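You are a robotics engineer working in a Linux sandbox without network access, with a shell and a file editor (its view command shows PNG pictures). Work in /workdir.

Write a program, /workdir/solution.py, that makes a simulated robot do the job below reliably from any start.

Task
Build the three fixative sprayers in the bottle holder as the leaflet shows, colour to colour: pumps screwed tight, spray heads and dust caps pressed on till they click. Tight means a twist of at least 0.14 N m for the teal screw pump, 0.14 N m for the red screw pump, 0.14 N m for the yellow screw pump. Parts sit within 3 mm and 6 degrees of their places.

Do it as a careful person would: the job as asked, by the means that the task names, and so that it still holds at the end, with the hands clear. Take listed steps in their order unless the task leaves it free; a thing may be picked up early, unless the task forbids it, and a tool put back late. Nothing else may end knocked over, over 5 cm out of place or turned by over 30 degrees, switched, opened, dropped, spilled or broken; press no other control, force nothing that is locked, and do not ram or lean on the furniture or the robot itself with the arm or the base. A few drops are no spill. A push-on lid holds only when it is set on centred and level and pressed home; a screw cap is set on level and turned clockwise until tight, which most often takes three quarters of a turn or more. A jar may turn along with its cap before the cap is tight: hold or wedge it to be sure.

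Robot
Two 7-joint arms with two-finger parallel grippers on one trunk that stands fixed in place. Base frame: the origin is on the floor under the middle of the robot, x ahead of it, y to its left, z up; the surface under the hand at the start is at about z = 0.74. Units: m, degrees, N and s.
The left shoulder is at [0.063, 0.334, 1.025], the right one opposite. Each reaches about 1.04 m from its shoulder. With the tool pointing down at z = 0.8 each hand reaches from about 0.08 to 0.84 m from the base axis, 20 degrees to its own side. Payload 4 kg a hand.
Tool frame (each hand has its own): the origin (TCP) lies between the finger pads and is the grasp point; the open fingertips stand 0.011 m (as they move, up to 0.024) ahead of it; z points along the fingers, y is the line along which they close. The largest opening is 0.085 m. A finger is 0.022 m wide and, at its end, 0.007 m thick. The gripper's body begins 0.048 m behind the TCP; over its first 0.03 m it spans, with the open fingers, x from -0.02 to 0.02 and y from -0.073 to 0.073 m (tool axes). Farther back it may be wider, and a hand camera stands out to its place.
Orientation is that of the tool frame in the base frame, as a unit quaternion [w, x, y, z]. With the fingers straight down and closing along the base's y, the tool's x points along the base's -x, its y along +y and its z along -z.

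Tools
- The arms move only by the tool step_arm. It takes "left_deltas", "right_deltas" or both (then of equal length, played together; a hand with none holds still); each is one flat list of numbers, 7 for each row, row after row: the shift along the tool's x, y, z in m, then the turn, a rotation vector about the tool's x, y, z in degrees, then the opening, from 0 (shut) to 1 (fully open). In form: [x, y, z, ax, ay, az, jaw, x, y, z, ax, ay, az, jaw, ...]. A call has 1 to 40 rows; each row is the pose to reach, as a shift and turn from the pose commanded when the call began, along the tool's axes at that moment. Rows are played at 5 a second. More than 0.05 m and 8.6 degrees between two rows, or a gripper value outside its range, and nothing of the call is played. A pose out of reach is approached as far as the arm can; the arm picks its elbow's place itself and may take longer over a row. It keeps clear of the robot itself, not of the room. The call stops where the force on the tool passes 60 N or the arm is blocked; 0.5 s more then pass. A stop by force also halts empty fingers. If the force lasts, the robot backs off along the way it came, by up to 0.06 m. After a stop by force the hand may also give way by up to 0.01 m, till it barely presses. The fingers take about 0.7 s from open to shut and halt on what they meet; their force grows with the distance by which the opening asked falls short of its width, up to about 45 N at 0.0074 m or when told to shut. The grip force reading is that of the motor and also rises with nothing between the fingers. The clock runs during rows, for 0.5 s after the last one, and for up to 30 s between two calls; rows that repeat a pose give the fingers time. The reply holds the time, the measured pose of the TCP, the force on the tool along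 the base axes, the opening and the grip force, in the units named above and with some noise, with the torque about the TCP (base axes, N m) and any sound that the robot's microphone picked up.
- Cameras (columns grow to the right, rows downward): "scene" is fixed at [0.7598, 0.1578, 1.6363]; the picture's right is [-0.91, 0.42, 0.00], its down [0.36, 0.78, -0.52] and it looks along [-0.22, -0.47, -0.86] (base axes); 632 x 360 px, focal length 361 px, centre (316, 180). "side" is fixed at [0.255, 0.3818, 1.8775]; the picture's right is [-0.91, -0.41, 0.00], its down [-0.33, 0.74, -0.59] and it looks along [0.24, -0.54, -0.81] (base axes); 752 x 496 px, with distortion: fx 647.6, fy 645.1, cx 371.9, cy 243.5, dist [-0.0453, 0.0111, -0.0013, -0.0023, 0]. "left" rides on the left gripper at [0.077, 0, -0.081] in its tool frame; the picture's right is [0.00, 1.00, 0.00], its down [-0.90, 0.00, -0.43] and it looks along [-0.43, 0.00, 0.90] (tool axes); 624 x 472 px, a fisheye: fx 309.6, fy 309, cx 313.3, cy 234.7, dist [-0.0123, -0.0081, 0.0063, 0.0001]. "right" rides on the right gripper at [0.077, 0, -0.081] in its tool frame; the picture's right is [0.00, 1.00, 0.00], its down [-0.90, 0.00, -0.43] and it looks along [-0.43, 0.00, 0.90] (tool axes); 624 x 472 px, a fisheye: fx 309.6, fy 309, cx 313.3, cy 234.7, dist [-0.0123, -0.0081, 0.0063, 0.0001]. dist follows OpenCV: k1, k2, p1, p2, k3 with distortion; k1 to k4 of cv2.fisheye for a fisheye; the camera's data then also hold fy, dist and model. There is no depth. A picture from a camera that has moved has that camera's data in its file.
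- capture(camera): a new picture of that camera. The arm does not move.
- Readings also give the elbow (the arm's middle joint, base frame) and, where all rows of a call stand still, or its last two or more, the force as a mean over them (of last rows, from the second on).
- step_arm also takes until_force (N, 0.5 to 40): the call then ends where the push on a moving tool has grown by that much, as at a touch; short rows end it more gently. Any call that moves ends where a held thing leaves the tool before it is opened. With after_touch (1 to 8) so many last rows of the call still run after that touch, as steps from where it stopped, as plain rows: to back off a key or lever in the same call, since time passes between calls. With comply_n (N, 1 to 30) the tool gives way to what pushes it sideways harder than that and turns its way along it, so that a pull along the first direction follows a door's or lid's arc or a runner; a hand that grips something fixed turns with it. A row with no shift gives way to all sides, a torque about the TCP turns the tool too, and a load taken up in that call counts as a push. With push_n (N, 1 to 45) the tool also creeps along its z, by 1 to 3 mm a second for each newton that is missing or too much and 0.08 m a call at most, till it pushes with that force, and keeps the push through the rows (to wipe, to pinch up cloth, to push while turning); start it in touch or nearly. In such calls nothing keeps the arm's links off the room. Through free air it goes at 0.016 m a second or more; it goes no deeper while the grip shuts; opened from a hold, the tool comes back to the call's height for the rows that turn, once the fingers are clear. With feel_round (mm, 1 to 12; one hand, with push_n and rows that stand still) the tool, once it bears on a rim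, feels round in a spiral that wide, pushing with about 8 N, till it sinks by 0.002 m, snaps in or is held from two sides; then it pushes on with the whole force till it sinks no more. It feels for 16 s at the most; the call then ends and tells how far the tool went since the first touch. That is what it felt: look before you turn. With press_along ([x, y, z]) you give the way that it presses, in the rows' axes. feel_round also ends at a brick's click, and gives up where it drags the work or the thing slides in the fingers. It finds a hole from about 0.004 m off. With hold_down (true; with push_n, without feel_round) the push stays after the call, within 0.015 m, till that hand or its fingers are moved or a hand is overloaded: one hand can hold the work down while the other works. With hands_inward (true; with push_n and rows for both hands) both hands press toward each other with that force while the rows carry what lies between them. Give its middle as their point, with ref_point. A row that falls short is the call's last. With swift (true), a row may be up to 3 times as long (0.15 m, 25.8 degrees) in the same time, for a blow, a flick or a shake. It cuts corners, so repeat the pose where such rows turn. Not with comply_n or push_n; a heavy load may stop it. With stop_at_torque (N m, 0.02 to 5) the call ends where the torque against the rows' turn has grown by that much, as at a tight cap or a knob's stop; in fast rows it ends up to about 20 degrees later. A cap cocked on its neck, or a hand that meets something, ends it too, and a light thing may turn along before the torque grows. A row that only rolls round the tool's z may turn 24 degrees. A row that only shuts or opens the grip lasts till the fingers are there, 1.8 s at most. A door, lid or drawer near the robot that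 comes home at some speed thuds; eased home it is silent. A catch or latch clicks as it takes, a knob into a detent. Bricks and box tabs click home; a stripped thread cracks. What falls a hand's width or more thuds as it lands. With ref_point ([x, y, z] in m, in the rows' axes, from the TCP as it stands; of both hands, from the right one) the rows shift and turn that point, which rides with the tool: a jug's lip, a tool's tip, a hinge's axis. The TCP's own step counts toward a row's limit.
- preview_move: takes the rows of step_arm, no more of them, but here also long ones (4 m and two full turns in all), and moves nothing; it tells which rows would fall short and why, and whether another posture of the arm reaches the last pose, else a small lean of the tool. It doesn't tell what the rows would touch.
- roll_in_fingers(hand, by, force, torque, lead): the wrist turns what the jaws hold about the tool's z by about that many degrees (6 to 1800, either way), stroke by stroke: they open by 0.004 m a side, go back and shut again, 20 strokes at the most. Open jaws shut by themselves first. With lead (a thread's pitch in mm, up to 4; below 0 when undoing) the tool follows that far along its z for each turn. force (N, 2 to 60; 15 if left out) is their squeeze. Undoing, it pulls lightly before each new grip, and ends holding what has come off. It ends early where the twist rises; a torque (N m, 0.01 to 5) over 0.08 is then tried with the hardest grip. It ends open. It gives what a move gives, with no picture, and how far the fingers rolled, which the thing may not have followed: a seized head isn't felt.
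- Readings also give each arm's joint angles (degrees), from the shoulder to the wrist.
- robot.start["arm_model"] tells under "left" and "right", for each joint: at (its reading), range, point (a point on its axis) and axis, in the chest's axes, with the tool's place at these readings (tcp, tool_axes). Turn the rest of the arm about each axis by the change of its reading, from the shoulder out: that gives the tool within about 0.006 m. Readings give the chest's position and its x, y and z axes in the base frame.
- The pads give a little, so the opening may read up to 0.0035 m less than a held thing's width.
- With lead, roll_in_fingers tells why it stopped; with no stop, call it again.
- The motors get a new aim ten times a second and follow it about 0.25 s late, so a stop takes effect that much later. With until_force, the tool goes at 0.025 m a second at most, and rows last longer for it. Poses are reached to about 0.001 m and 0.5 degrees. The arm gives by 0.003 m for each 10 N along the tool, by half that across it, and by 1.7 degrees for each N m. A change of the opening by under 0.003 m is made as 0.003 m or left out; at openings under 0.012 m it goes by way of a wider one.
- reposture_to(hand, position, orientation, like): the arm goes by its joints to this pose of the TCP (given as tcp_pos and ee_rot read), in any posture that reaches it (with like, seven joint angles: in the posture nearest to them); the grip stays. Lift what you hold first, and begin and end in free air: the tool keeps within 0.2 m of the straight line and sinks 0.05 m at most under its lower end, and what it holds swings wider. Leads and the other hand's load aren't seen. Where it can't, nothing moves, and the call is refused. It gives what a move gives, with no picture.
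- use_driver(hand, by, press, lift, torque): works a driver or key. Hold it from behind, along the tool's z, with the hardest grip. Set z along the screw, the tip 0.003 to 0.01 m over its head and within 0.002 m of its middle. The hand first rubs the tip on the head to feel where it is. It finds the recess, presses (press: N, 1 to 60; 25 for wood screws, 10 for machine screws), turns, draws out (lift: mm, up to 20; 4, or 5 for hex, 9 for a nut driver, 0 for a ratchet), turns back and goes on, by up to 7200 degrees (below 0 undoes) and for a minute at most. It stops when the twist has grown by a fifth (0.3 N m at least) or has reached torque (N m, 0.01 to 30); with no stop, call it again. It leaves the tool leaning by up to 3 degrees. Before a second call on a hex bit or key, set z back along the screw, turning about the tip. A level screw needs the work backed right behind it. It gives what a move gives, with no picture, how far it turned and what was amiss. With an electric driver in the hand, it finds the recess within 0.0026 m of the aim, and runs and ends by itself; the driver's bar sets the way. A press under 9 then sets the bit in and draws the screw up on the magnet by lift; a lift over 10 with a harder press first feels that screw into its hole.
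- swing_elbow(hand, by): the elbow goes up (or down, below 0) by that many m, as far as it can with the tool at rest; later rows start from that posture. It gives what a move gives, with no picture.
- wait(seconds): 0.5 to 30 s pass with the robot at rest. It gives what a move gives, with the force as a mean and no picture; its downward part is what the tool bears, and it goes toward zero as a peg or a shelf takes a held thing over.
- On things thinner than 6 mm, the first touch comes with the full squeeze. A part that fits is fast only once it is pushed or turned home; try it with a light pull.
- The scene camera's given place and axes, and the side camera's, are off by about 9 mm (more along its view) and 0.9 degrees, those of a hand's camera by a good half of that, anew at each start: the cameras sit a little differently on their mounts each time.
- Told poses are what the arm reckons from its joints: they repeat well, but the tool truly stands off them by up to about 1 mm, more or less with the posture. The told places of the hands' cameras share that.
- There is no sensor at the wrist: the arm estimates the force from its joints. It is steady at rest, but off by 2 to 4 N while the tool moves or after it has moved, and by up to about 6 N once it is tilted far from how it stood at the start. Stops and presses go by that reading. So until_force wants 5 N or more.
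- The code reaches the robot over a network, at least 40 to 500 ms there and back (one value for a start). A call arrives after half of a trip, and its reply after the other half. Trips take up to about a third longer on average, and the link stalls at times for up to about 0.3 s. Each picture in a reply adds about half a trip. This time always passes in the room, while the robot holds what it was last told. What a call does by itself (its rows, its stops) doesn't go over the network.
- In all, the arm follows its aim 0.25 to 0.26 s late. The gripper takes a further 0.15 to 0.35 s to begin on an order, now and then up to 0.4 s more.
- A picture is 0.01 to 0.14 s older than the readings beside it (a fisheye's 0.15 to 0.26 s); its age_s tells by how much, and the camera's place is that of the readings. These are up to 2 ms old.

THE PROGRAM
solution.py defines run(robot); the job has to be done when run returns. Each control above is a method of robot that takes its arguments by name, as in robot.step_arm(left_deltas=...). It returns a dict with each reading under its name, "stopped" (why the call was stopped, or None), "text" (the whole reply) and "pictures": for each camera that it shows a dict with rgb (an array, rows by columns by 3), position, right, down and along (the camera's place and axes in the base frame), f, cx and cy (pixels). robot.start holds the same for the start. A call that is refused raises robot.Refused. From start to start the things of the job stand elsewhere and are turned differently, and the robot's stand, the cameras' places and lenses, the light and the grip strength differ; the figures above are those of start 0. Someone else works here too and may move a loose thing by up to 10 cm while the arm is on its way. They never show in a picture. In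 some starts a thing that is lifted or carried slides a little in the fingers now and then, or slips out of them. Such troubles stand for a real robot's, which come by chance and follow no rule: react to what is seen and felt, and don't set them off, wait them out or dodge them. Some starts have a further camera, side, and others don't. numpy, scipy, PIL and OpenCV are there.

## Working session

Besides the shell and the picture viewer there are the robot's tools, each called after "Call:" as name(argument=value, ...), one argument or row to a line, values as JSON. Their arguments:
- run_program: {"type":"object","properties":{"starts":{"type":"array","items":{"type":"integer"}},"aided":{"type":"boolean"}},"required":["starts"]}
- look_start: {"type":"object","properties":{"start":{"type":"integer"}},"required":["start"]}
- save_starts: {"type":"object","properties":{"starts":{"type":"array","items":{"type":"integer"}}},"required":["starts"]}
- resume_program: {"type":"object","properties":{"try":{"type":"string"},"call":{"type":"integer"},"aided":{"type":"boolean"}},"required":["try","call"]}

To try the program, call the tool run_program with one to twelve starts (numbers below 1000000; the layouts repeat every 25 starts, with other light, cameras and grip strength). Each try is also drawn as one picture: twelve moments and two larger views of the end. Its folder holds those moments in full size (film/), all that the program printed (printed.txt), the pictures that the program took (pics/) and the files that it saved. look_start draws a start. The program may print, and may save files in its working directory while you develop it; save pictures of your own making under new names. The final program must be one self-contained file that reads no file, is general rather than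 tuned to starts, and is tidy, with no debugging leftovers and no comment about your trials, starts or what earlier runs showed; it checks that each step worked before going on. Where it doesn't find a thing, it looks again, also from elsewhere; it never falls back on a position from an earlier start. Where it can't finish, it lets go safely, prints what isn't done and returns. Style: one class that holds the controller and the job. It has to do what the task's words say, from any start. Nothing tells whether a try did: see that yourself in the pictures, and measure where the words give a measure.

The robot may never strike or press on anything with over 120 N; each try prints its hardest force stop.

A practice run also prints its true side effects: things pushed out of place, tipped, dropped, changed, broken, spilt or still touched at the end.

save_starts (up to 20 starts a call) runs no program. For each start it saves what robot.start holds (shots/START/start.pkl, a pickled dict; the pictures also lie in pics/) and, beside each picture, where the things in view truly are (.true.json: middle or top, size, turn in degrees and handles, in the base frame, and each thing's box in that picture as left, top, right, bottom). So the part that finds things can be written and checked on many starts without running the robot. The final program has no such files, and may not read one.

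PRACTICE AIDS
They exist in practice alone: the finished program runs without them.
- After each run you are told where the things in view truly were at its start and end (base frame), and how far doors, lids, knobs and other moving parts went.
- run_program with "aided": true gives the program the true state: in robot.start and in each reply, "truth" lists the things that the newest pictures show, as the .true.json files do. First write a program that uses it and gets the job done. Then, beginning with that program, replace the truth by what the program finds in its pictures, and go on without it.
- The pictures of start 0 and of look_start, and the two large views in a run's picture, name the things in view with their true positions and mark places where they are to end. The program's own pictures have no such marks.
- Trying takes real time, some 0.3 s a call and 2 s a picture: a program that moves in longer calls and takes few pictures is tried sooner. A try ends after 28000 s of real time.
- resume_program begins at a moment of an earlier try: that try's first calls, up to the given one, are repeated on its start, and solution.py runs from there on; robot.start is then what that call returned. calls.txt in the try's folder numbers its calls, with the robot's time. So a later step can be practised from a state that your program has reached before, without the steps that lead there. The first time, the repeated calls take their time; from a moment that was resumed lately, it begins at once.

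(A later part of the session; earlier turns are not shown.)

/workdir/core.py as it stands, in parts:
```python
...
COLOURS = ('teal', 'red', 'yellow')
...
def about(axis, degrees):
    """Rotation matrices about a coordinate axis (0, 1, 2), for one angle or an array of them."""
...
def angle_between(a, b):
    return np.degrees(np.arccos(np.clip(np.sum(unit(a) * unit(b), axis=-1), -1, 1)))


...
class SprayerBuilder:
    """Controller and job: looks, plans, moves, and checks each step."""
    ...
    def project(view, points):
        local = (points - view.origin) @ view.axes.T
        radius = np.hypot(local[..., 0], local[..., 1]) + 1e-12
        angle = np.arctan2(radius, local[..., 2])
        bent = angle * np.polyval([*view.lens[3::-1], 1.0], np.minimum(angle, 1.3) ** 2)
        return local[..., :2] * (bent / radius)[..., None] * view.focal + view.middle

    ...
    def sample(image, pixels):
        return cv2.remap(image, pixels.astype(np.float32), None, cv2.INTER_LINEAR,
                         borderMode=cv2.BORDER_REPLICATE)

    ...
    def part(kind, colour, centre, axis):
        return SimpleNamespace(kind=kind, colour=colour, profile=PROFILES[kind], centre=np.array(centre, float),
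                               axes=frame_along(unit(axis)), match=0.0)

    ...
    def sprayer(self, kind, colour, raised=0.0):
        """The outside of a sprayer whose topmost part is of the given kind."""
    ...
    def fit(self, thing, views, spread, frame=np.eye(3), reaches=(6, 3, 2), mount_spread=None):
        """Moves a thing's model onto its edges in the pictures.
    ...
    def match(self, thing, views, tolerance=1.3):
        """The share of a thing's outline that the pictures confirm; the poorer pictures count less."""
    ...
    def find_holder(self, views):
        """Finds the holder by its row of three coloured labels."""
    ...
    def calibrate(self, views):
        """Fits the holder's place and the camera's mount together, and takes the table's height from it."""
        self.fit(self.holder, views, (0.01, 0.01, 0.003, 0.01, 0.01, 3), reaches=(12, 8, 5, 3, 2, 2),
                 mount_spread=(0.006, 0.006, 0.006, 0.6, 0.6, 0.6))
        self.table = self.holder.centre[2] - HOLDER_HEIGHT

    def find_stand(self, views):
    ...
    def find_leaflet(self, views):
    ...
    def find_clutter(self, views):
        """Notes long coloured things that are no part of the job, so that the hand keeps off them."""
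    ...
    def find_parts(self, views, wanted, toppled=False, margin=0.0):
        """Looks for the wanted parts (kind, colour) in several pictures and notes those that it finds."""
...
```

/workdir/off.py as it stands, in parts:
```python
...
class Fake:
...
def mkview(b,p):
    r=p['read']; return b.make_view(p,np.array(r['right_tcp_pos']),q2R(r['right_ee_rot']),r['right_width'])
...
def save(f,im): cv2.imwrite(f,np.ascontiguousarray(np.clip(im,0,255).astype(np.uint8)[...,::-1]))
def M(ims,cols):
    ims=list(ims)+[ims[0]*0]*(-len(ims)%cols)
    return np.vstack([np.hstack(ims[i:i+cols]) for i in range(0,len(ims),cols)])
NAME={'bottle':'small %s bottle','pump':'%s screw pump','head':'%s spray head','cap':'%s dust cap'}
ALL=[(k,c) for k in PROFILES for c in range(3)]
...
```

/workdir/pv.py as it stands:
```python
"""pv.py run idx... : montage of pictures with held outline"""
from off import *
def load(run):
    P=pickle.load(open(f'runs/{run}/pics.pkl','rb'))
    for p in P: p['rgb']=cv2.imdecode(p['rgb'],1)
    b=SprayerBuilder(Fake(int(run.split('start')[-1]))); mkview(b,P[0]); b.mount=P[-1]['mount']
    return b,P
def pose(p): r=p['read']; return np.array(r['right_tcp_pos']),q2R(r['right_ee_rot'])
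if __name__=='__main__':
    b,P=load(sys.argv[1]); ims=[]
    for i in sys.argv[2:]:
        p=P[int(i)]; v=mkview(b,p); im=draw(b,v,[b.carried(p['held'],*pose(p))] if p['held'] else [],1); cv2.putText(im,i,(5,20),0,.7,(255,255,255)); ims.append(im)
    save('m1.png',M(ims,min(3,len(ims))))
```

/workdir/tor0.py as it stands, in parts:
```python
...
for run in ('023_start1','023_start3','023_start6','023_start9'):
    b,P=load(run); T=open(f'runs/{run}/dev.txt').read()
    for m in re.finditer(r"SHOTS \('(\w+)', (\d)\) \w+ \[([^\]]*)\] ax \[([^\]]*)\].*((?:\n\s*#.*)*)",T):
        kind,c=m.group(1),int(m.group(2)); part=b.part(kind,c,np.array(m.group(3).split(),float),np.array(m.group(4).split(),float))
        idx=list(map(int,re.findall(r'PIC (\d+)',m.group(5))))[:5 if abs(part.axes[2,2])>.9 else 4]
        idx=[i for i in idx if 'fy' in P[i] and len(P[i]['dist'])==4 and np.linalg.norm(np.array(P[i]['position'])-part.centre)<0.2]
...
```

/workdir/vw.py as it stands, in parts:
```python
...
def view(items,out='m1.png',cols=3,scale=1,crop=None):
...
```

View /workdir/m1.png

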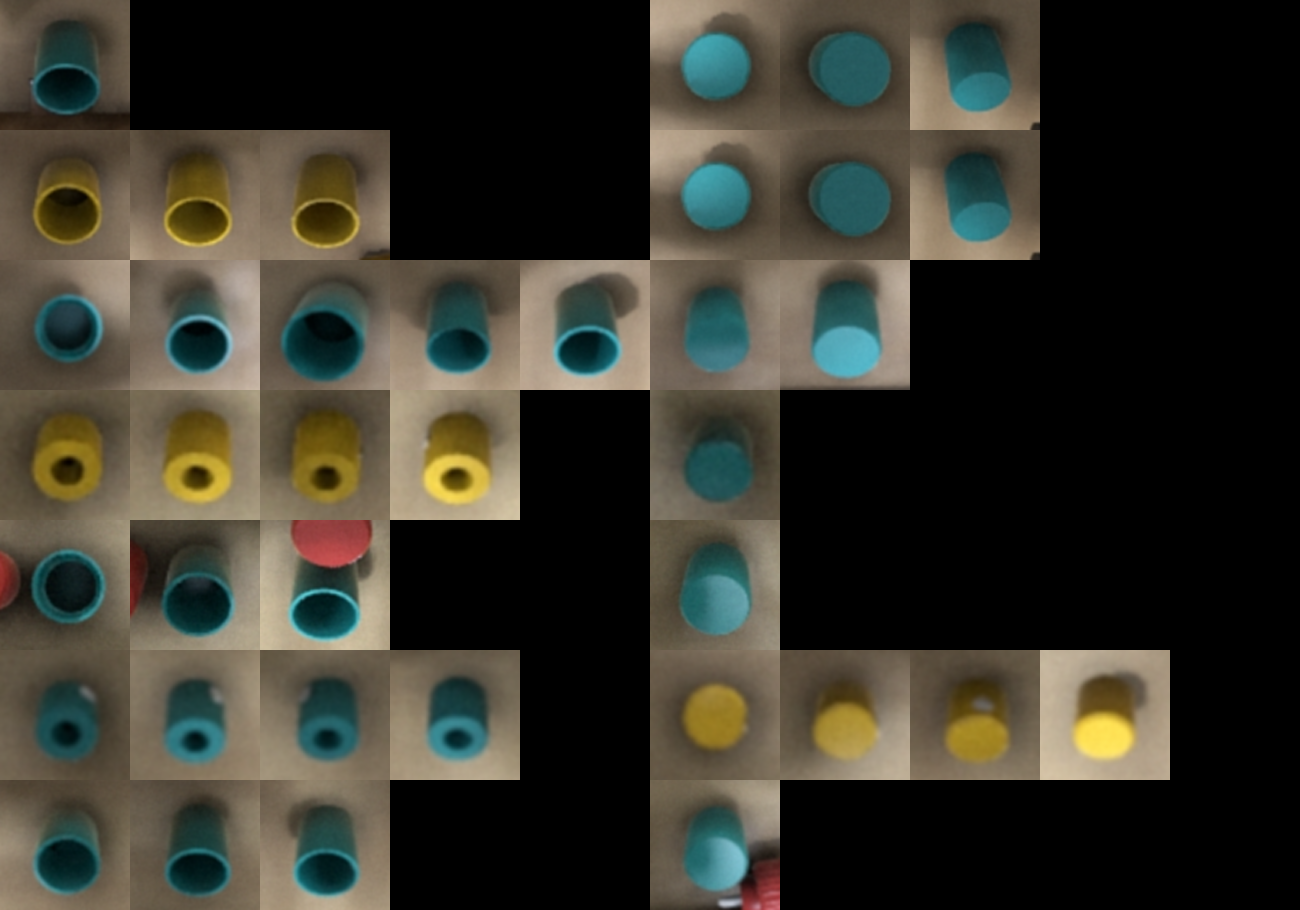

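```bash
cd /workdir && cat > tor1.py <<'EOF'
from pv import *
D=pickle.load(open('ori.pkl','rb'))
b=SprayerBuilder(Fake(1))
BORE={'head':0.003,'cap':0.011}
def hol(part,sign,view):
    _,half,radius,_=part.profile[0]
    seen=b.fit(copy(part),[view],(0.001,0.001,0.001,2,2,2),reaches=(3,2))
    face=seen.centre+sign*half*seen.axes[:,2]
    ang=angle_between(view.origin-face,sign*seen.axes[:,2])
    if ang>65: return None
    out=about(2,np.arange(0,360,15))[:,:,0]@seen.axes.T
    radii=np.concatenate([np.linspace(0.1,0.5,4)*BORE[part.kind],np.linspace(BORE[part.kind]-0.0005,radius,6)])
    c=np.ptp(b.sample(view.rgb,b.project(view,face+radii[:,None,None]*out)),axis=-1)+3
    return np.log(np.median(c[4:].max(axis=0))/np.median(c[:4])),ang,seen.match
for d in D:
    p=d['part']; s=''
    for sign in (1,-1):
        r=[hol(p,sign,v) for v in d['views']]; s+=' | '+' '.join(f'{x[0]:.2f}@{x[1]:.0f}' for x in r if x)
    print(d['run'][4:],p.kind,p.colour,d['th']['tilt'],s)
EOF
python3 tor1.py
```

```text
start1 head 0 0  | 0.01@1 0.02@25 0.00@41 | 
start1 head 1 90  | 0.06@55 0.03@36 | 0.48@59
start1 head 2 90  | 0.61@59 0.59@40 | 0.03@55
start1 cap 0 0  | -0.10@1 -0.06@11 -0.21@46 | 
start1 cap 0 180  | 0.70@43 | 
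start1 cap 1 0  | 0.00@2 -0.02@27 -0.04@43 -0.07@43 -0.09@42 | 
start1 cap 2 90  | 0.19@58 | 0.18@59
start1 head 0 90  | 0.29@56 0.45@37 | 0.14@58
start1 head 1 0  | 0.01@41 | 
start1 cap 1 0  | -0.00@1 -0.02@26 -0.04@43 -0.04@42 -0.05@42 | 
start1 cap 2 180  | 0.75@27 0.55@44 0.55@43 | 
start3 head 0 0  | 0.01@27 0.03@33 | 
start3 head 0 90  | 0.15@54 0.29@36 | 0.02@59
start3 head 2 90  | 0.91@57 0.53@52 | 0.10@56
start3 cap 0 0  | -0.05@27 -0.09@38 | 
start3 cap 0 90  | -0.19@57 -0.08@37 | 
start3 cap 1 0  | -0.03@1 -0.02@27 -0.07@42 -0.05@42 -0.10@43 | 
start3 cap 2 90  | -0.14@57 0.02@38 | 0.14@59 0.35@40
start3 head 0 0  | 0.01@1 -0.00@26 0.02@42 -0.00@42 0.02@42 | 
start3 head 1 90  | 0.72@57 0.76@37 | 0.06@56 -0.01@37
start3 head 2 0  | 0.04@0 0.03@25 0.01@42 0.00@41 0.00@42 | 
start3 cap 0 180  | 0.81@1 0.81@28 0.87@23 0.39@42 0.95@41 | 
start3 cap 1 0  | -0.03@1 -0.05@28 -0.10@43 -0.08@42 | 
start3 cap 2 90  | 0.06@57 | -0.12@59 -0.03@39
start6 head 0 0  | 0.02@25 | 
start6 head 2 180  | 0.94@27 0.92@42 0.98@42 0.73@41 | 
start6 cap 0 0  | -0.06@27 | 
start6 cap 0 0  | -0.03@25 -0.09@43 -0.15@42 -0.14@42 | 
start6 cap 1 0  | -0.04@2 0.00@26 -0.05@43 -0.06@42 | 
start6 head 2 90  | 0.75@58 0.59@39 | 0.05@57 0.04@38
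start6 cap 0 180  | 1.34@1 0.81@27 0.98@43 | 
start6 cap 1 90  | 0.32@58 0.50@40 | -0.02@59
start9 head 0 180  | 1.01@27 1.14@42 0.82@42 0.76@42 | 
start9 head 2 0  | 0.00@1 0.01@26 0.01@41 0.01@42 | 
start9 cap 0 0  | -0.06@27 | 
start9 cap 0 180  | 0.66@28 0.85@43 0.93@42 | 
start9 cap 1 90  | 0.18@57 | -0.07@58
```

```bash
cd /workdir && cat > tor2.py <<'EOF'
from pv import *
D=pickle.load(open('ori.pkl','rb'))
b=SprayerBuilder(Fake(1))
def crop(v,p,s=2.0):
    c=b.project(v,p.centre).astype(int); r=45 if p.kind=='cap' else 28
    return cv2.resize(np.pad(v.rgb,((60,60),(60,60),(0,0)))[c[1]+60-r:c[1]+60+r,c[0]+60-r:c[0]+60+r],(140,140),interpolation=cv2.INTER_CUBIC)
ims=[]
for d in D:
    if 80<d['th']['tilt']<100:
        row=[crop(v,d['part']) for v in d['views']]; ims+=row+[row[0]*0]*(4-len(row))
save('m1.png',M(ims,8))
EOF
python3 tor2.py
```

```text
(no output)
```

View /workdir/m1.png

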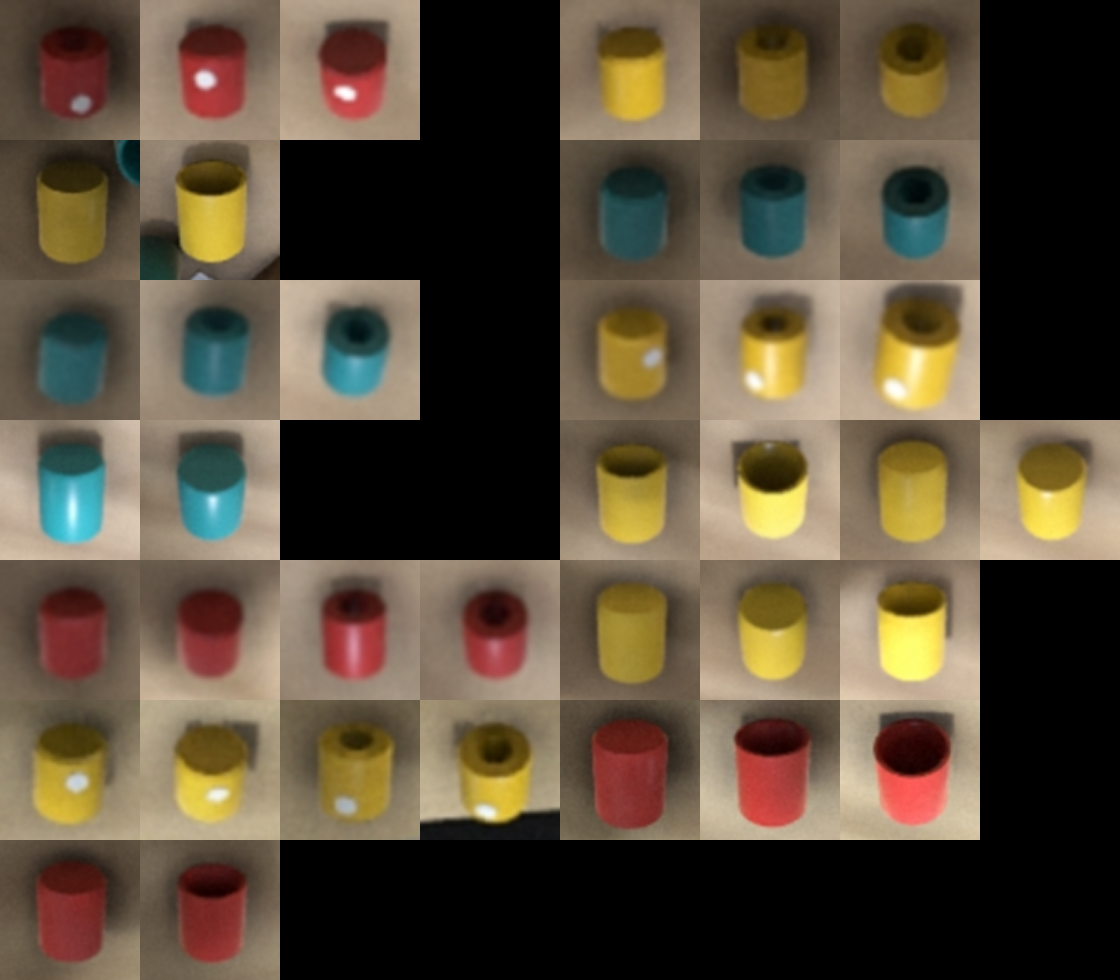

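```bash
cd /workdir && cat > tor1.py <<'EOF'
from pv import *
D=pickle.load(open('ori.pkl','rb'))
b=SprayerBuilder(Fake(1))
BORE={'head':0.003,'cap':0.011}
def hol(part,sign,view):
    _,half,radius,_=part.profile[0]
    seen=b.fit(copy(part),[view],(0.001,0.001,0.001,2,2,2),reaches=(3,2))
    face=seen.centre+sign*half*seen.axes[:,2]
    ang=angle_between(view.origin-face,sign*seen.axes[:,2])
    if ang>65: return None
    out=about(2,np.arange(0,360,15))[:,:,0]@seen.axes.T
    radii=np.concatenate([np.linspace(0.1,0.7,4)*BORE[part.kind],np.linspace(BORE[part.kind]-0.0005,radius,6)])
    c=np.ptp(b.sample(view.rgb,b.project(view,face+radii[:,None,None]*out)),axis=-1)+3
    f0=np.log(np.median(c[4:].max(axis=0))/np.median(c[:4]))
    low=out[:,2]<0.3
    f1=np.log(np.median(c[4:,low].max(axis=0))/np.percentile(c[:4],20))
    c2=np.ptp(b.sample(view.rgb,b.project(view,face+np.linspace(.05,.72,8)[:,None,None]*radius*out)),axis=-1)+3
    f2=np.log(np.percentile(c2,90)/np.percentile(c2,10))
    f3=np.log(np.median(c[4:].max(axis=0))/np.percentile(c[:4],20))
    return f0,f1,f2,f3,ang
R={}
for d in D:
    p=d['part']; t=d['th']['tilt']
    rs={sign:[x for x in [hol(p,sign,v) for v in d['views']] if x] for sign in (1,-1)}
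    if 80<t<100:
        sc={s:np.mean([x[2] for x in rs[s]]) if rs[s] else 0.2 for s in rs}; o=max(sc,key=sc.get)
        for s in rs: R.setdefault((p.kind,'lying',s==o),[]).extend(rs[s])
    else: R.setdefault((p.kind,'stand',t>90),[]).extend(rs[1])
for k in sorted(R):
    a=np.array(R[k]); print(k,len(a),'min',a.min(0)[:4],'max',a.max(0)[:4])
    if k[1]=='lying': print(a[np.argsort(a[:,4])].T.round(2))
EOF
python3 tor1.py
```

```text
('cap', 'lying', False) 9 min [-0.196 -0.272  0.086 -0.133] max [ 0.182 -0.05   0.184  0.214]
[[-0.08  0.02 -0.03 -0.2  -0.14 -0.07 -0.02 -0.12  0.18]
 [-0.13 -0.12 -0.09 -0.27 -0.13 -0.17 -0.05 -0.17 -0.07]
 [ 0.14  0.18  0.09  0.18  0.16  0.11  0.12  0.15  0.17]
 [-0.05  0.08 -0.02 -0.13 -0.08 -0.03  0.03 -0.07  0.21]
 [37.29 38.04 39.09 56.99 57.4  58.15 58.78 59.16 59.25]]
('cap', 'lying', True) 7 min [0.055 0.138 0.317 0.185] max [0.495 0.498 0.524 0.581]
[[ 0.5   0.35  0.06  0.17  0.19  0.31  0.13]
 [ 0.5   0.45  0.14  0.24  0.25  0.27  0.29]
 [ 0.46  0.47  0.32  0.46  0.4   0.43  0.52]
 [ 0.58  0.49  0.18  0.33  0.34  0.44  0.32]
 [39.64 40.14 57.18 57.43 57.81 58.24 59.35]]
('cap', 'stand', False) 34 min [-0.21  -0.139  0.012 -0.139] max [0.001 0.032 0.291 0.032]
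('cap', 'stand', True) 15 min [0.383 0.621 0.411 0.621] max [1.322 1.493 1.216 1.493]
('head', 'lying', False) 10 min [-0.009 -0.016  0.104  0.017] max [0.118 0.055 0.229 0.147]
[[ 0.03 -0.01  0.04  0.03  0.07  0.06  0.09  0.05  0.12  0.02]
 [-0.   -0.02  0.02 -0.01  0.01  0.01  0.01  0.02  0.05  0.01]
 [ 0.13  0.14  0.13  0.23  0.16  0.23  0.19  0.1   0.23  0.16]
 [ 0.05  0.02  0.06  0.04  0.07  0.09  0.12  0.07  0.15  0.04]
 [36.49 36.59 37.86 54.55 55.44 56.23 56.39 56.99 58.21 58.59]]
('head', 'lying', True) 13 min [0.149 0.041 0.377 0.181] max [0.851 0.893 0.999 0.989]
[[ 0.27  0.45  0.75  0.59  0.59  0.53  0.15  0.29  0.85  0.67  0.74  0.59  0.47]
 [ 0.19  0.41  0.67  0.56  0.48  0.46  0.04  0.14  0.89  0.62  0.6   0.5   0.38]
 [ 0.41  0.51  0.8   0.69  0.57  0.55  0.45  0.38  1.    0.71  0.72  0.59  0.52]
 [ 0.31  0.5   0.78  0.69  0.6   0.57  0.18  0.3   0.99  0.76  0.76  0.65  0.49]
 [36.01 36.89 37.39 39.17 40.36 51.65 54.46 55.89 56.92 56.99 57.54 59.02 59.21]]
('head', 'stand', False) 21 min [-0.003  0.005  0.026  0.005] max [0.043 0.055 1.148 0.055]
('head', 'stand', True) 8 min [0.717 0.796 0.793 0.796] max [1.052 1.21  1.183 1.21 ]
```

```bash
cd /workdir && awk '/^DROP \(.head., 2\)/{n++} n==2' runs/023_start1/dev.txt | grep -v "step" | head -32 | cut -c1-200; awk '/^DROP \(.head., 2\)/{n++} n==2' runs/023_start1/dev.txt | head -3 | cut -c1-200;  awk '/^DROP \(.head., 1\)/{n++} n==1' runs/023_start6/dev.txt | grep -v "step" | head -32 | cut -c1-200 | tr '\n' ';'; grep -B14 -m2 NOTRAVEL runs/023_start6/dev.txt | cut -c1-220
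```

```text
DROP ('head', 2)
#335 wait 0 {'seconds': 2} 835.1 [0.4805, -0.2549, 0.8457] F [0.1, -2.3, -0.3] Tz -0.06 w 0.0347 q [23, 44, 34, 91, -31, 73, -6]  
>search ('head', 2)
  #337 PIC 112
  #339 PIC 113
  #341 PIC 114
  #343 PIC 115
  #345 PIC 116
  >find_parts [5] [1]
  <find_parts None ['head2 [ 0.5177 -0.7443  0.7487] ax [ 0. -0.  1.] m 0.83 | err [  23.7 -458.3    1.7] tilt 0/90']
<search True 
#346 PIC 117
TRUTH ('head', 2) True {'name': 'yellow spray head', 'centre': [0.494, -0.286, 0.747], 'size': [0.015, 0.015, 0.016], 'yaw': -77.0, 'tilt': 90, 'foot_top_z': [0.737, 0.758]}
SHOTS ('head', 2) head2 [ 0.5177 -0.7443  0.7487] ax [ 0. -0.  1.] m 0.83 | err [  23.7 -458.3    1.7] tilt 0/90
#348 PIC 118
#350 PIC 119
#352 PIC 120
#354 PIC 121
#357 PIC 122
>search ('cap', 0)
  #360 PIC 123
  #362 PIC 124
  #364 PIC 125
  #366 PIC 126
  #368 PIC 127
  >find_parts [5] [1]
  <find_parts None []
  #370 PIC 128
  #372 PIC 129
  #374 PIC 130
  #376 PIC 131
  #378 PIC 132
DROP ('head', 2)
#334 step 4  832.4 [0.4805, -0.2549, 0.8457] F [0.1, -2.4, -0.3] Tz -0.05 w 0.0347 q [23, 44, 34, 91, -31, 73, -6]  
#335 wait 0 {'seconds': 2} 835.1 [0.4805, -0.2549, 0.8457] F [0.1, -2.3, -0.3] Tz -0.06 w 0.0347 q [23, 44, 34, 91, -31, 73, -6]  
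DROP ('head', 1);#144 wait 0 {'seconds': 2} 349.8 [0.5214, -0.2549, 0.8709] F [0.0, 0.2, -0.7] Tz 0.02 w 0.0348 q [12, 68, 6, 40, -2, 118, 4]  ;>search ('head', 1);  #146 PIC 49;  #148 PIC 50;  #150 PIC 51;  #152 PIC 52;  #154 PIC 53;  >find_parts [5] [2];  <find_parts None ['head1 [0.8195 0.1439 0.748 ] ax [ 0.87  0.47 -0.12] m 0.84 | err [237.5 408.9   1. ] tilt 97/90'];<search True ;#155 PIC 54;TRUTH ('head', 1) True {'name': 'red spray head', 'centre': [0.582, -0.265, 0.747], 'size': [0.015, 0.015, 0.016], 'yaw': -140.0, 'tilt': 90, 'foot_top_z': [0.739, 0.756]};SHOTS ('head', 1) head1 [0.8195 0.1439 0.748 ] ax [ 0.87  0.47 -0.12] m 0.84 | err [237.5 408.9   1. ] tilt 97/90;#157 PIC 55;#159 PIC 56;>plan head2 [ 0.6172 -0.1174  0.7461] ax [ 0. -0.  1.] m 0.75 | err [-0.8 -0.4 -1.9] tilt 0/0;<plan pose [ 0.6172 -0.1174  0.7668] z [-0.  0. -1.] x [-0.26  0.97  0.  ] w 0.014 open 0.032 gap 0.017 False ;>take;  #161 PIC 57;  >confirm head2 [ 0.6172 -0.1174  0.7461] ax [ 0. -0.  1.] m 0.75 | err [-0.8 -0.4 -1.9] tilt 0/0 .;  <confirm head2 [ 0.6172 -0.1179  0.7461] ax [ 0. -0.  1.] m 0.82 | err [-0.8 -0.9 -1.9] tilt 0/0 ;<take True ;DROP ('head', 2);#169 wait 0 {'seconds': 2} 413.4 [0.5245, -0.2556, 0.8399] F [0.5, -0.3, 0.4] Tz -0.03 w 0.0348 q [15, 48, 17, 77, -16, 76, -2]  ;>search ('head', 2);  #171 PIC 58;  #173 PIC 59;  #175 PIC 60;  #177 PIC 61;  #179 PIC 62;  >find_parts [5] [1];<plan pose [ 0.729  -0.2312  0.7668] z [ 0.  0. -1.] x [0.87 0.5  0.  ] w 0.014 open 0.032 gap 0.016 False 
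>take
  #75 step 8  181.3 [0.729, -0.2314, 0.8275] F [-0.4, 0.2, 0.5] Tz -0.08 w 0.032 q [3, 64, -17, 42, 16, 76, 15]  
  #76 PIC 23
  >confirm head0 [ 0.729  -0.2312  0.7466] ax [-0. -0.  1.] m 0.87 | err [-1.  -0.2 -1.4] tilt 0/0 .
  <confirm head0 [ 0.7292 -0.2312  0.7466] ax [-0. -0.  1.] m 0.60 | err [-0.8 -0.2 -1.4] tilt 0/0 
  #77 step 12 {'until_force': 8} 185.3 [0.7295, -0.2308, 0.7735] F [-0.2, -0.3, 1.7] Tz 0.11 w 0.032 q [3, 67, -18, 45, 18, 70, 14]  
  #78 step 3 {'until_force': 8} 186.7 [0.7294, -0.2317, 0.7666] F [-0.4, 1.2, 1.5] Tz 0.21 w 0.032 q [2, 68, -18, 45, 17, 69, 15]  
  #79 step 4  188.8 [0.7295, -0.2317, 0.7669] F [-0.2, 1.2, 1.6] Tz 0.21 w 0.0149 q [2, 68, -18, 45, 17, 69, 15]  
  #80 step 4  190.4 [0.7291, -0.2315, 0.7729] F [-1.5, 0.4, 0.8] Tz -0.13 w 0.0149 q [2, 67, -18, 45, 17, 70, 15]  
  #81 step 8  192.8 [0.7288, -0.2312, 0.8528] F [-0.5, 0.8, 0.4] Tz -0.17 w 0.0149 q [3, 62, -18, 40, 16, 79, 16]  
<take True 
#82 step 14  196.5 [0.6545, -0.2417, 1.0981] F [0.2, -0.8, 0.3] Tz -0.13 w 0.0149 q [4, 46, -18, 28, 13, 107, 18]  
#83 repo 0  202.8 [0.5248, -0.2548, 1.0988] F [-1.1, -1.1, 0.9] Tz -0.01 w 0.0149 q [14, -5, -3, 123, 40, 18, -49]  
NOTRAVEL
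--
<plan pose [ 0.7226 -0.1339  0.7669] z [ 0.  0. -1.] x [0.97 0.26 0.  ] w 0.014 open 0.032 gap 0.017 False 
>take
  #134 step 14  327.5 [0.7219, -0.1341, 0.8258] F [-0.3, -0.9, 1.6] Tz -0.02 w 0.0328 q [18, 66, 6, 36, -5, 79, 1]  
  #135 PIC 48
  >confirm head1 [ 0.7226 -0.1339  0.7469] ax [-0. -0.  1.] m 0.91 | err [-0.4 -0.9 -1.1] tilt 0/0 .
  <confirm head1 [ 0.7227 -0.134   0.7468] ax [-0. -0.  1.] m 0.89 | err [-0.3 -1.  -1.2] tilt 0/0 
  #136 step 12 {'until_force': 8} 331.4 [0.7226, -0.1342, 0.7739] F [0.4, 0.8, 1.3] Tz 0.09 w 0.0328 q [18, 69, 6, 39, -5, 73, 1]  
  #137 step 3 {'until_force': 8} 332.8 [0.7229, -0.1341, 0.7672] F [-0.1, -0.3, 2.4] Tz 0.27 w 0.0328 q [18, 69, 6, 39, -5, 72, 1]  
  #138 step 4  335.3 [0.7229, -0.1342, 0.7673] F [-1.1, -0.3, 1.8] Tz 0.11 w 0.0149 q [18, 69, 5, 40, -5, 71, 1]  
  #139 step 4  337.0 [0.7231, -0.1343, 0.7737] F [-0.2, -1.4, 0.9] Tz -0.2 w 0.0149 q [18, 68, 5, 40, -5, 72, 1]  
  #140 step 8  339.5 [0.7233, -0.1338, 0.8529] F [-1.0, 0.0, 0.5] Tz -0.02 w 0.0149 q [18, 65, 5, 33, -5, 82, 0]  
<take True 
#141 step 13  343.1 [0.5343, -0.2459, 0.8436] F [16.0, 13.1, 11.3] Tz 0.8 w 0.0149 q [12, 69, 6, 40, -2, 114, 5]  
#142 step 14  344.3 [0.5212, -0.2549, 0.8712] F [0.2, 0.2, -0.5] Tz 0.02 w 0.0149 q [12, 68, 6, 40, -2, 118, 4]  ['right hand out of reach, approached as far as the arm can: row 2 (row 2: joint 6 at its end (1 is at the 
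NOTRAVEL
```

```bash
cd /workdir && cat > rp.py <<'EOF'
"""replay searches offline: rp.py RUN [picno of first search picture ...]"""
from pv import *
import re
def world(run):
    b,P=load(run); b.mount=np.zeros(6); T=open(f'runs/{run}/dev.txt').read()
    n=len(re.findall('PIC',T[:T.index('<explore')])); V=[mkview(b,p) for p in P[:n]]
    b.holder=b.find_holder(V[:9]); b.calibrate(V); b.stand,b.leaflet=b.find_stand(V),b.find_leaflet(V); b.find_clutter(V); b.find_parts(V,ALL)
    places=np.array([t.centre[:2] for t in (b.holder,*b.parts.values())]); b.region=places.min(0)-.01,places.max(0)+.01
    return b,P,T
def searches(run):
    b,P,T=world(run); L=T.split('\n'); i=0; out=[]
    for c in range(3): b.parts.pop(('bottle',c)); b.sprayers[c]=b.sprayer('bottle',c)
    for i,l in enumerate(L):
        m=re.match(r">search \('(\w+)', (\d)\)",l)
        if m:
            key=(m.group(1),int(m.group(2))); j=i
            while not L[j].startswith('<search'): j+=1
            k=i
            while '>find_parts' not in L[k]: k+=1
            pics=[int(x) for x in re.findall(r'PIC (\d+)','\n'.join(L[i:k]))]; allp=[int(x) for x in re.findall(r'PIC (\d+)','\n'.join(L[i:j]))]
            th=[t for p in P[pics[0]:allp[-1]+7] for t in p['truth'] or [] if t['name']==NAME[key[0]]%COLOURS[key[1]]]
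            b.parts.pop(key,None)
            out.append(dict(key=key,pics=pics,allp=allp,th=th[0] if th else None,parts=dict(b.parts)))
            s=re.findall(r"(\w+?)(\d) \[([^\]]*)\] ax \[([^\]]*)\]",L[j-1])
            for kind,c,p,a in s: 
                q=b.part(kind,int(c),np.array(p.split(),float),np.array(a.split(),float))
                if not th or np.linalg.norm(q.centre-th[0]['centre'])<0.03: b.parts[kind,int(c)]=q
    b.robot=None
    pickle.dump((b,out),open(f'rs_{run}.pkl','wb'))
if __name__=='__main__':
    for r in sys.argv[1:]: searches(r)
EOF
(python3 rp.py 023_start1 023_start3 & python3 rp.py 023_start6 023_start9; wait)
cat > rp2.py <<'EOF'
from pv import *
for run in sys.argv[1:]:
    _,P=load(run); b,S=pickle.load(open(f'rs_{run}.pkl','rb'))
    g0=b.guess_part; opts=[]
    def g(*a): r=g0(*a); opts.append(r); return r
    b.guess_part=g
    for s in S:
        b.parts=dict(s['parts']); opts.clear(); t0=time.time(); V=[mkview(b,P[i]) for i in s['pics']]
        b.find_parts(V,[s['key']],toppled=True,margin=0.0); th=s['th']
        d=lambda o: np.linalg.norm(o.centre-th['centre']) if th else 9
        print(run[4:],s['key'],s['pics'][0],th and (th['centre'],th['tilt']),'true',[round(o.match,2) for o in opts if d(o)<0.008],'false',[(o.centre.round(2).tolist(),round(o.match,2)) for o in sorted(opts,key=lambda o:-o.match) if d(o)>=0.008 and o.match>0.5][:3],len(opts),'%.0fs'%(time.time()-t0))
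EOF
(python3 rp2.py 023_start1 023_start3 > o1.txt & python3 rp2.py 023_start6 023_start9 > o2.txt; wait); cat o1.txt o2.txt
```

```text
start1 ('head', 0) 26 ([0.526, -0.265, 0.747], 90) true [0.96] false [] 2 3s
start1 ('head', 1) 33 ([0.43, -0.298, 0.747], 90) true [0.99] false [] 1 3s
start1 ('head', 2) 43 ([0.428, -0.15, 0.747], 90) true [0.96] false [] 1 4s
start1 ('cap', 0) 56 ([0.604, -0.169, 0.754], 180) true [0.61, 0.34, 0.38, 0.27, 0.49, 0.43, 0.42] false [([0.48, -0.45, 0.75], 0.52)] 22 5s
start1 ('cap', 1) 73 ([0.515, -0.166, 0.754], 0) true [0.99] false [] 1 4s
start1 ('cap', 2) 85 ([0.645, -0.169, 0.752], 90) true [0.93] false [] 1 4s
start1 ('head', 0) 94 ([0.381, -0.287, 0.747], 90) true [1.0] false [] 1 3s
start1 ('head', 1) 104 ([0.275, -0.365, 0.748], 0) true [0.99] false [] 1 4s
start1 ('head', 2) 112 ([0.494, -0.286, 0.747], 90) true [] false [([0.52, -0.74, 0.75], 0.83)] 1 3s
start1 ('cap', 0) 123 ([0.604, -0.169, 0.754], 180) true [0.58, 0.43, 0.43, 0.35, 0.35] false [([0.48, -0.45, 0.75], 0.52)] 23 6s
start1 ('cap', 1) 148 ([0.449, -0.14, 0.754], 0) true [1.0] false [] 1 3s
start1 ('cap', 2) 160 ([0.47, -0.234, 0.754], 180) true [0.76] false [] 2 3s
start3 ('head', 0) 25 ([0.39, -0.199, 0.747], 90) true [0.99] false [] 2 4s
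start3 ('head', 2) 36 ([0.632, -0.087, 0.747], 90) true [0.96] false [([0.69, -0.49, 0.75], 0.63), ([0.7, -0.5, 0.74], 0.63)] 3 4s
start3 ('cap', 0) 48 ([0.523, -0.14, 0.752], 90) true [0.96] false [] 1 3s
start3 ('cap', 1) 57 ([0.492, -0.063, 0.754], 0) true [0.97] false [] 1 3s
start3 ('cap', 2) 69 ([0.373, -0.655, 0.752], 90) true [0.97] false [] 1 3s
start3 ('head', 0) 80 ([0.487, -0.044, 0.748], 0) true [0.69] false [([0.56, -0.27, 0.76], 0.53)] 11 3s
start3 ('head', 1) 99 ([0.328, -0.088, 0.748], 0) true [0.99] false [] 1 3s
start3 ('head', 1) 105 ([0.479, 0.0, 0.747], 90) true [0.99] false [] 1 3s
start3 ('head', 2) 115 ([0.483, -0.136, 0.748], 0) true [0.85] false [] 1 4s
start3 ('cap', 0) 127 ([0.707, -0.106, 0.754], 180) true [0.62] false [([0.75, -0.58, 0.75], 0.95)] 2 4s
start3 ('cap', 1) 148 ([0.586, -0.101, 0.754], 0) true [0.95] false [] 1 3s
start3 ('cap', 2) 159 ([0.425, -0.623, 0.752], 90) true [0.9] false [] 1 2s
start6 ('head', 0) 24 ([0.151, -0.107, 0.053], 90) true [] false [] 14 5s
start6 ('head', 1) 49 ([0.582, -0.265, 0.747], 90) true [] false [([0.82, 0.14, 0.75], 0.84), ([0.76, 0.15, 0.75], 0.64), ([0.8, 0.14, 0.75], 0.63)] 11 4s
start6 ('head', 2) 58 ([0.404, -0.219, 0.748], 180) true [0.96] false [] 1 3s
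start6 ('cap', 0) 70 ([0.503, -0.252, 0.754], 0) true [0.99] false [] 1 4s
start6 ('cap', 1) 81 ([0.544, -0.155, 0.754], 0) true [0.99] false [] 1 3s
start6 ('cap', 2) 92 ([0.558, -0.047, 0.752], 90) true [0.95] false [] 1 4s
start6 ('head', 0) 102 ([0.151, -0.107, 0.053], 90) true [] false [] 14 4s
start6 ('head', 2) 126 ([0.277, 0.137, 0.747], 90) true [0.86] false [([0.6, -0.49, 0.75], 0.63), ([0.61, -0.53, 0.75], 0.53)] 5 4s
start6 ('cap', 0) 137 ([0.542, -0.187, 0.754], 180) true [0.68, 0.67, 0.37, 0.67, 0.52, 0.62] false [([0.49, -0.41, 0.75], 0.53)] 14 5s
start6 ('cap', 1) 156 ([0.451, -0.312, 0.752], 90) true [0.96] false [] 4 3s
start9 ('head', 0) 23 ([0.469, -0.409, 0.748], 180) true [0.93] false [] 1 3s
start9 ('head', 1) 34 ([0.545, -0.266, 0.747], 90) true [0.96] false [] 1 4s
start9 ('head', 2) 41 ([0.525, -0.165, 0.748], 0) true [0.95] false [([0.74, -0.48, 0.75], 0.61), ([0.74, -0.48, 0.74], 0.6)] 3 4s
start9 ('cap', 0) 53 None true [] false [([0.46, -0.12, 0.75], 0.78)] 1 4s
start9 ('cap', 1) 65 None true [] false [([0.64, -0.03, 0.75], 0.98)] 1 4s
start9 ('cap', 2) 77 None true [] false [([0.56, -0.07, 0.75], 0.95)] 1 3s
start9 ('head', 0) 88 None true [] false [([0.45, -0.33, 0.75], 0.92)] 1 4s
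start9 ('head', 1) 99 None true [] false [([0.56, -0.17, 0.75], 0.94)] 2 3s
start9 ('head', 2) 106 ([0.55, -0.264, 0.748], 180) true [] false [([0.57, -0.32, 0.75], 0.91)] 1 4s
start9 ('cap', 0) 114 ([0.549, -0.426, 0.754], 180) true [0.66, 0.67, 0.61, 0.57, 0.48] false [([0.75, -0.28, 0.75], 0.57)] 18 4s
start9 ('cap', 1) 133 ([0.45, -0.5, 0.752], 90) true [0.94] false [] 1 3s
start9 ('cap', 2) 142 None true [] false [([0.58, -0.08, 0.75], 0.64), ([0.58, -0.08, 0.75], 0.64), ([0.7, -0.53, 0.78], 0.63)] 13 4s
```

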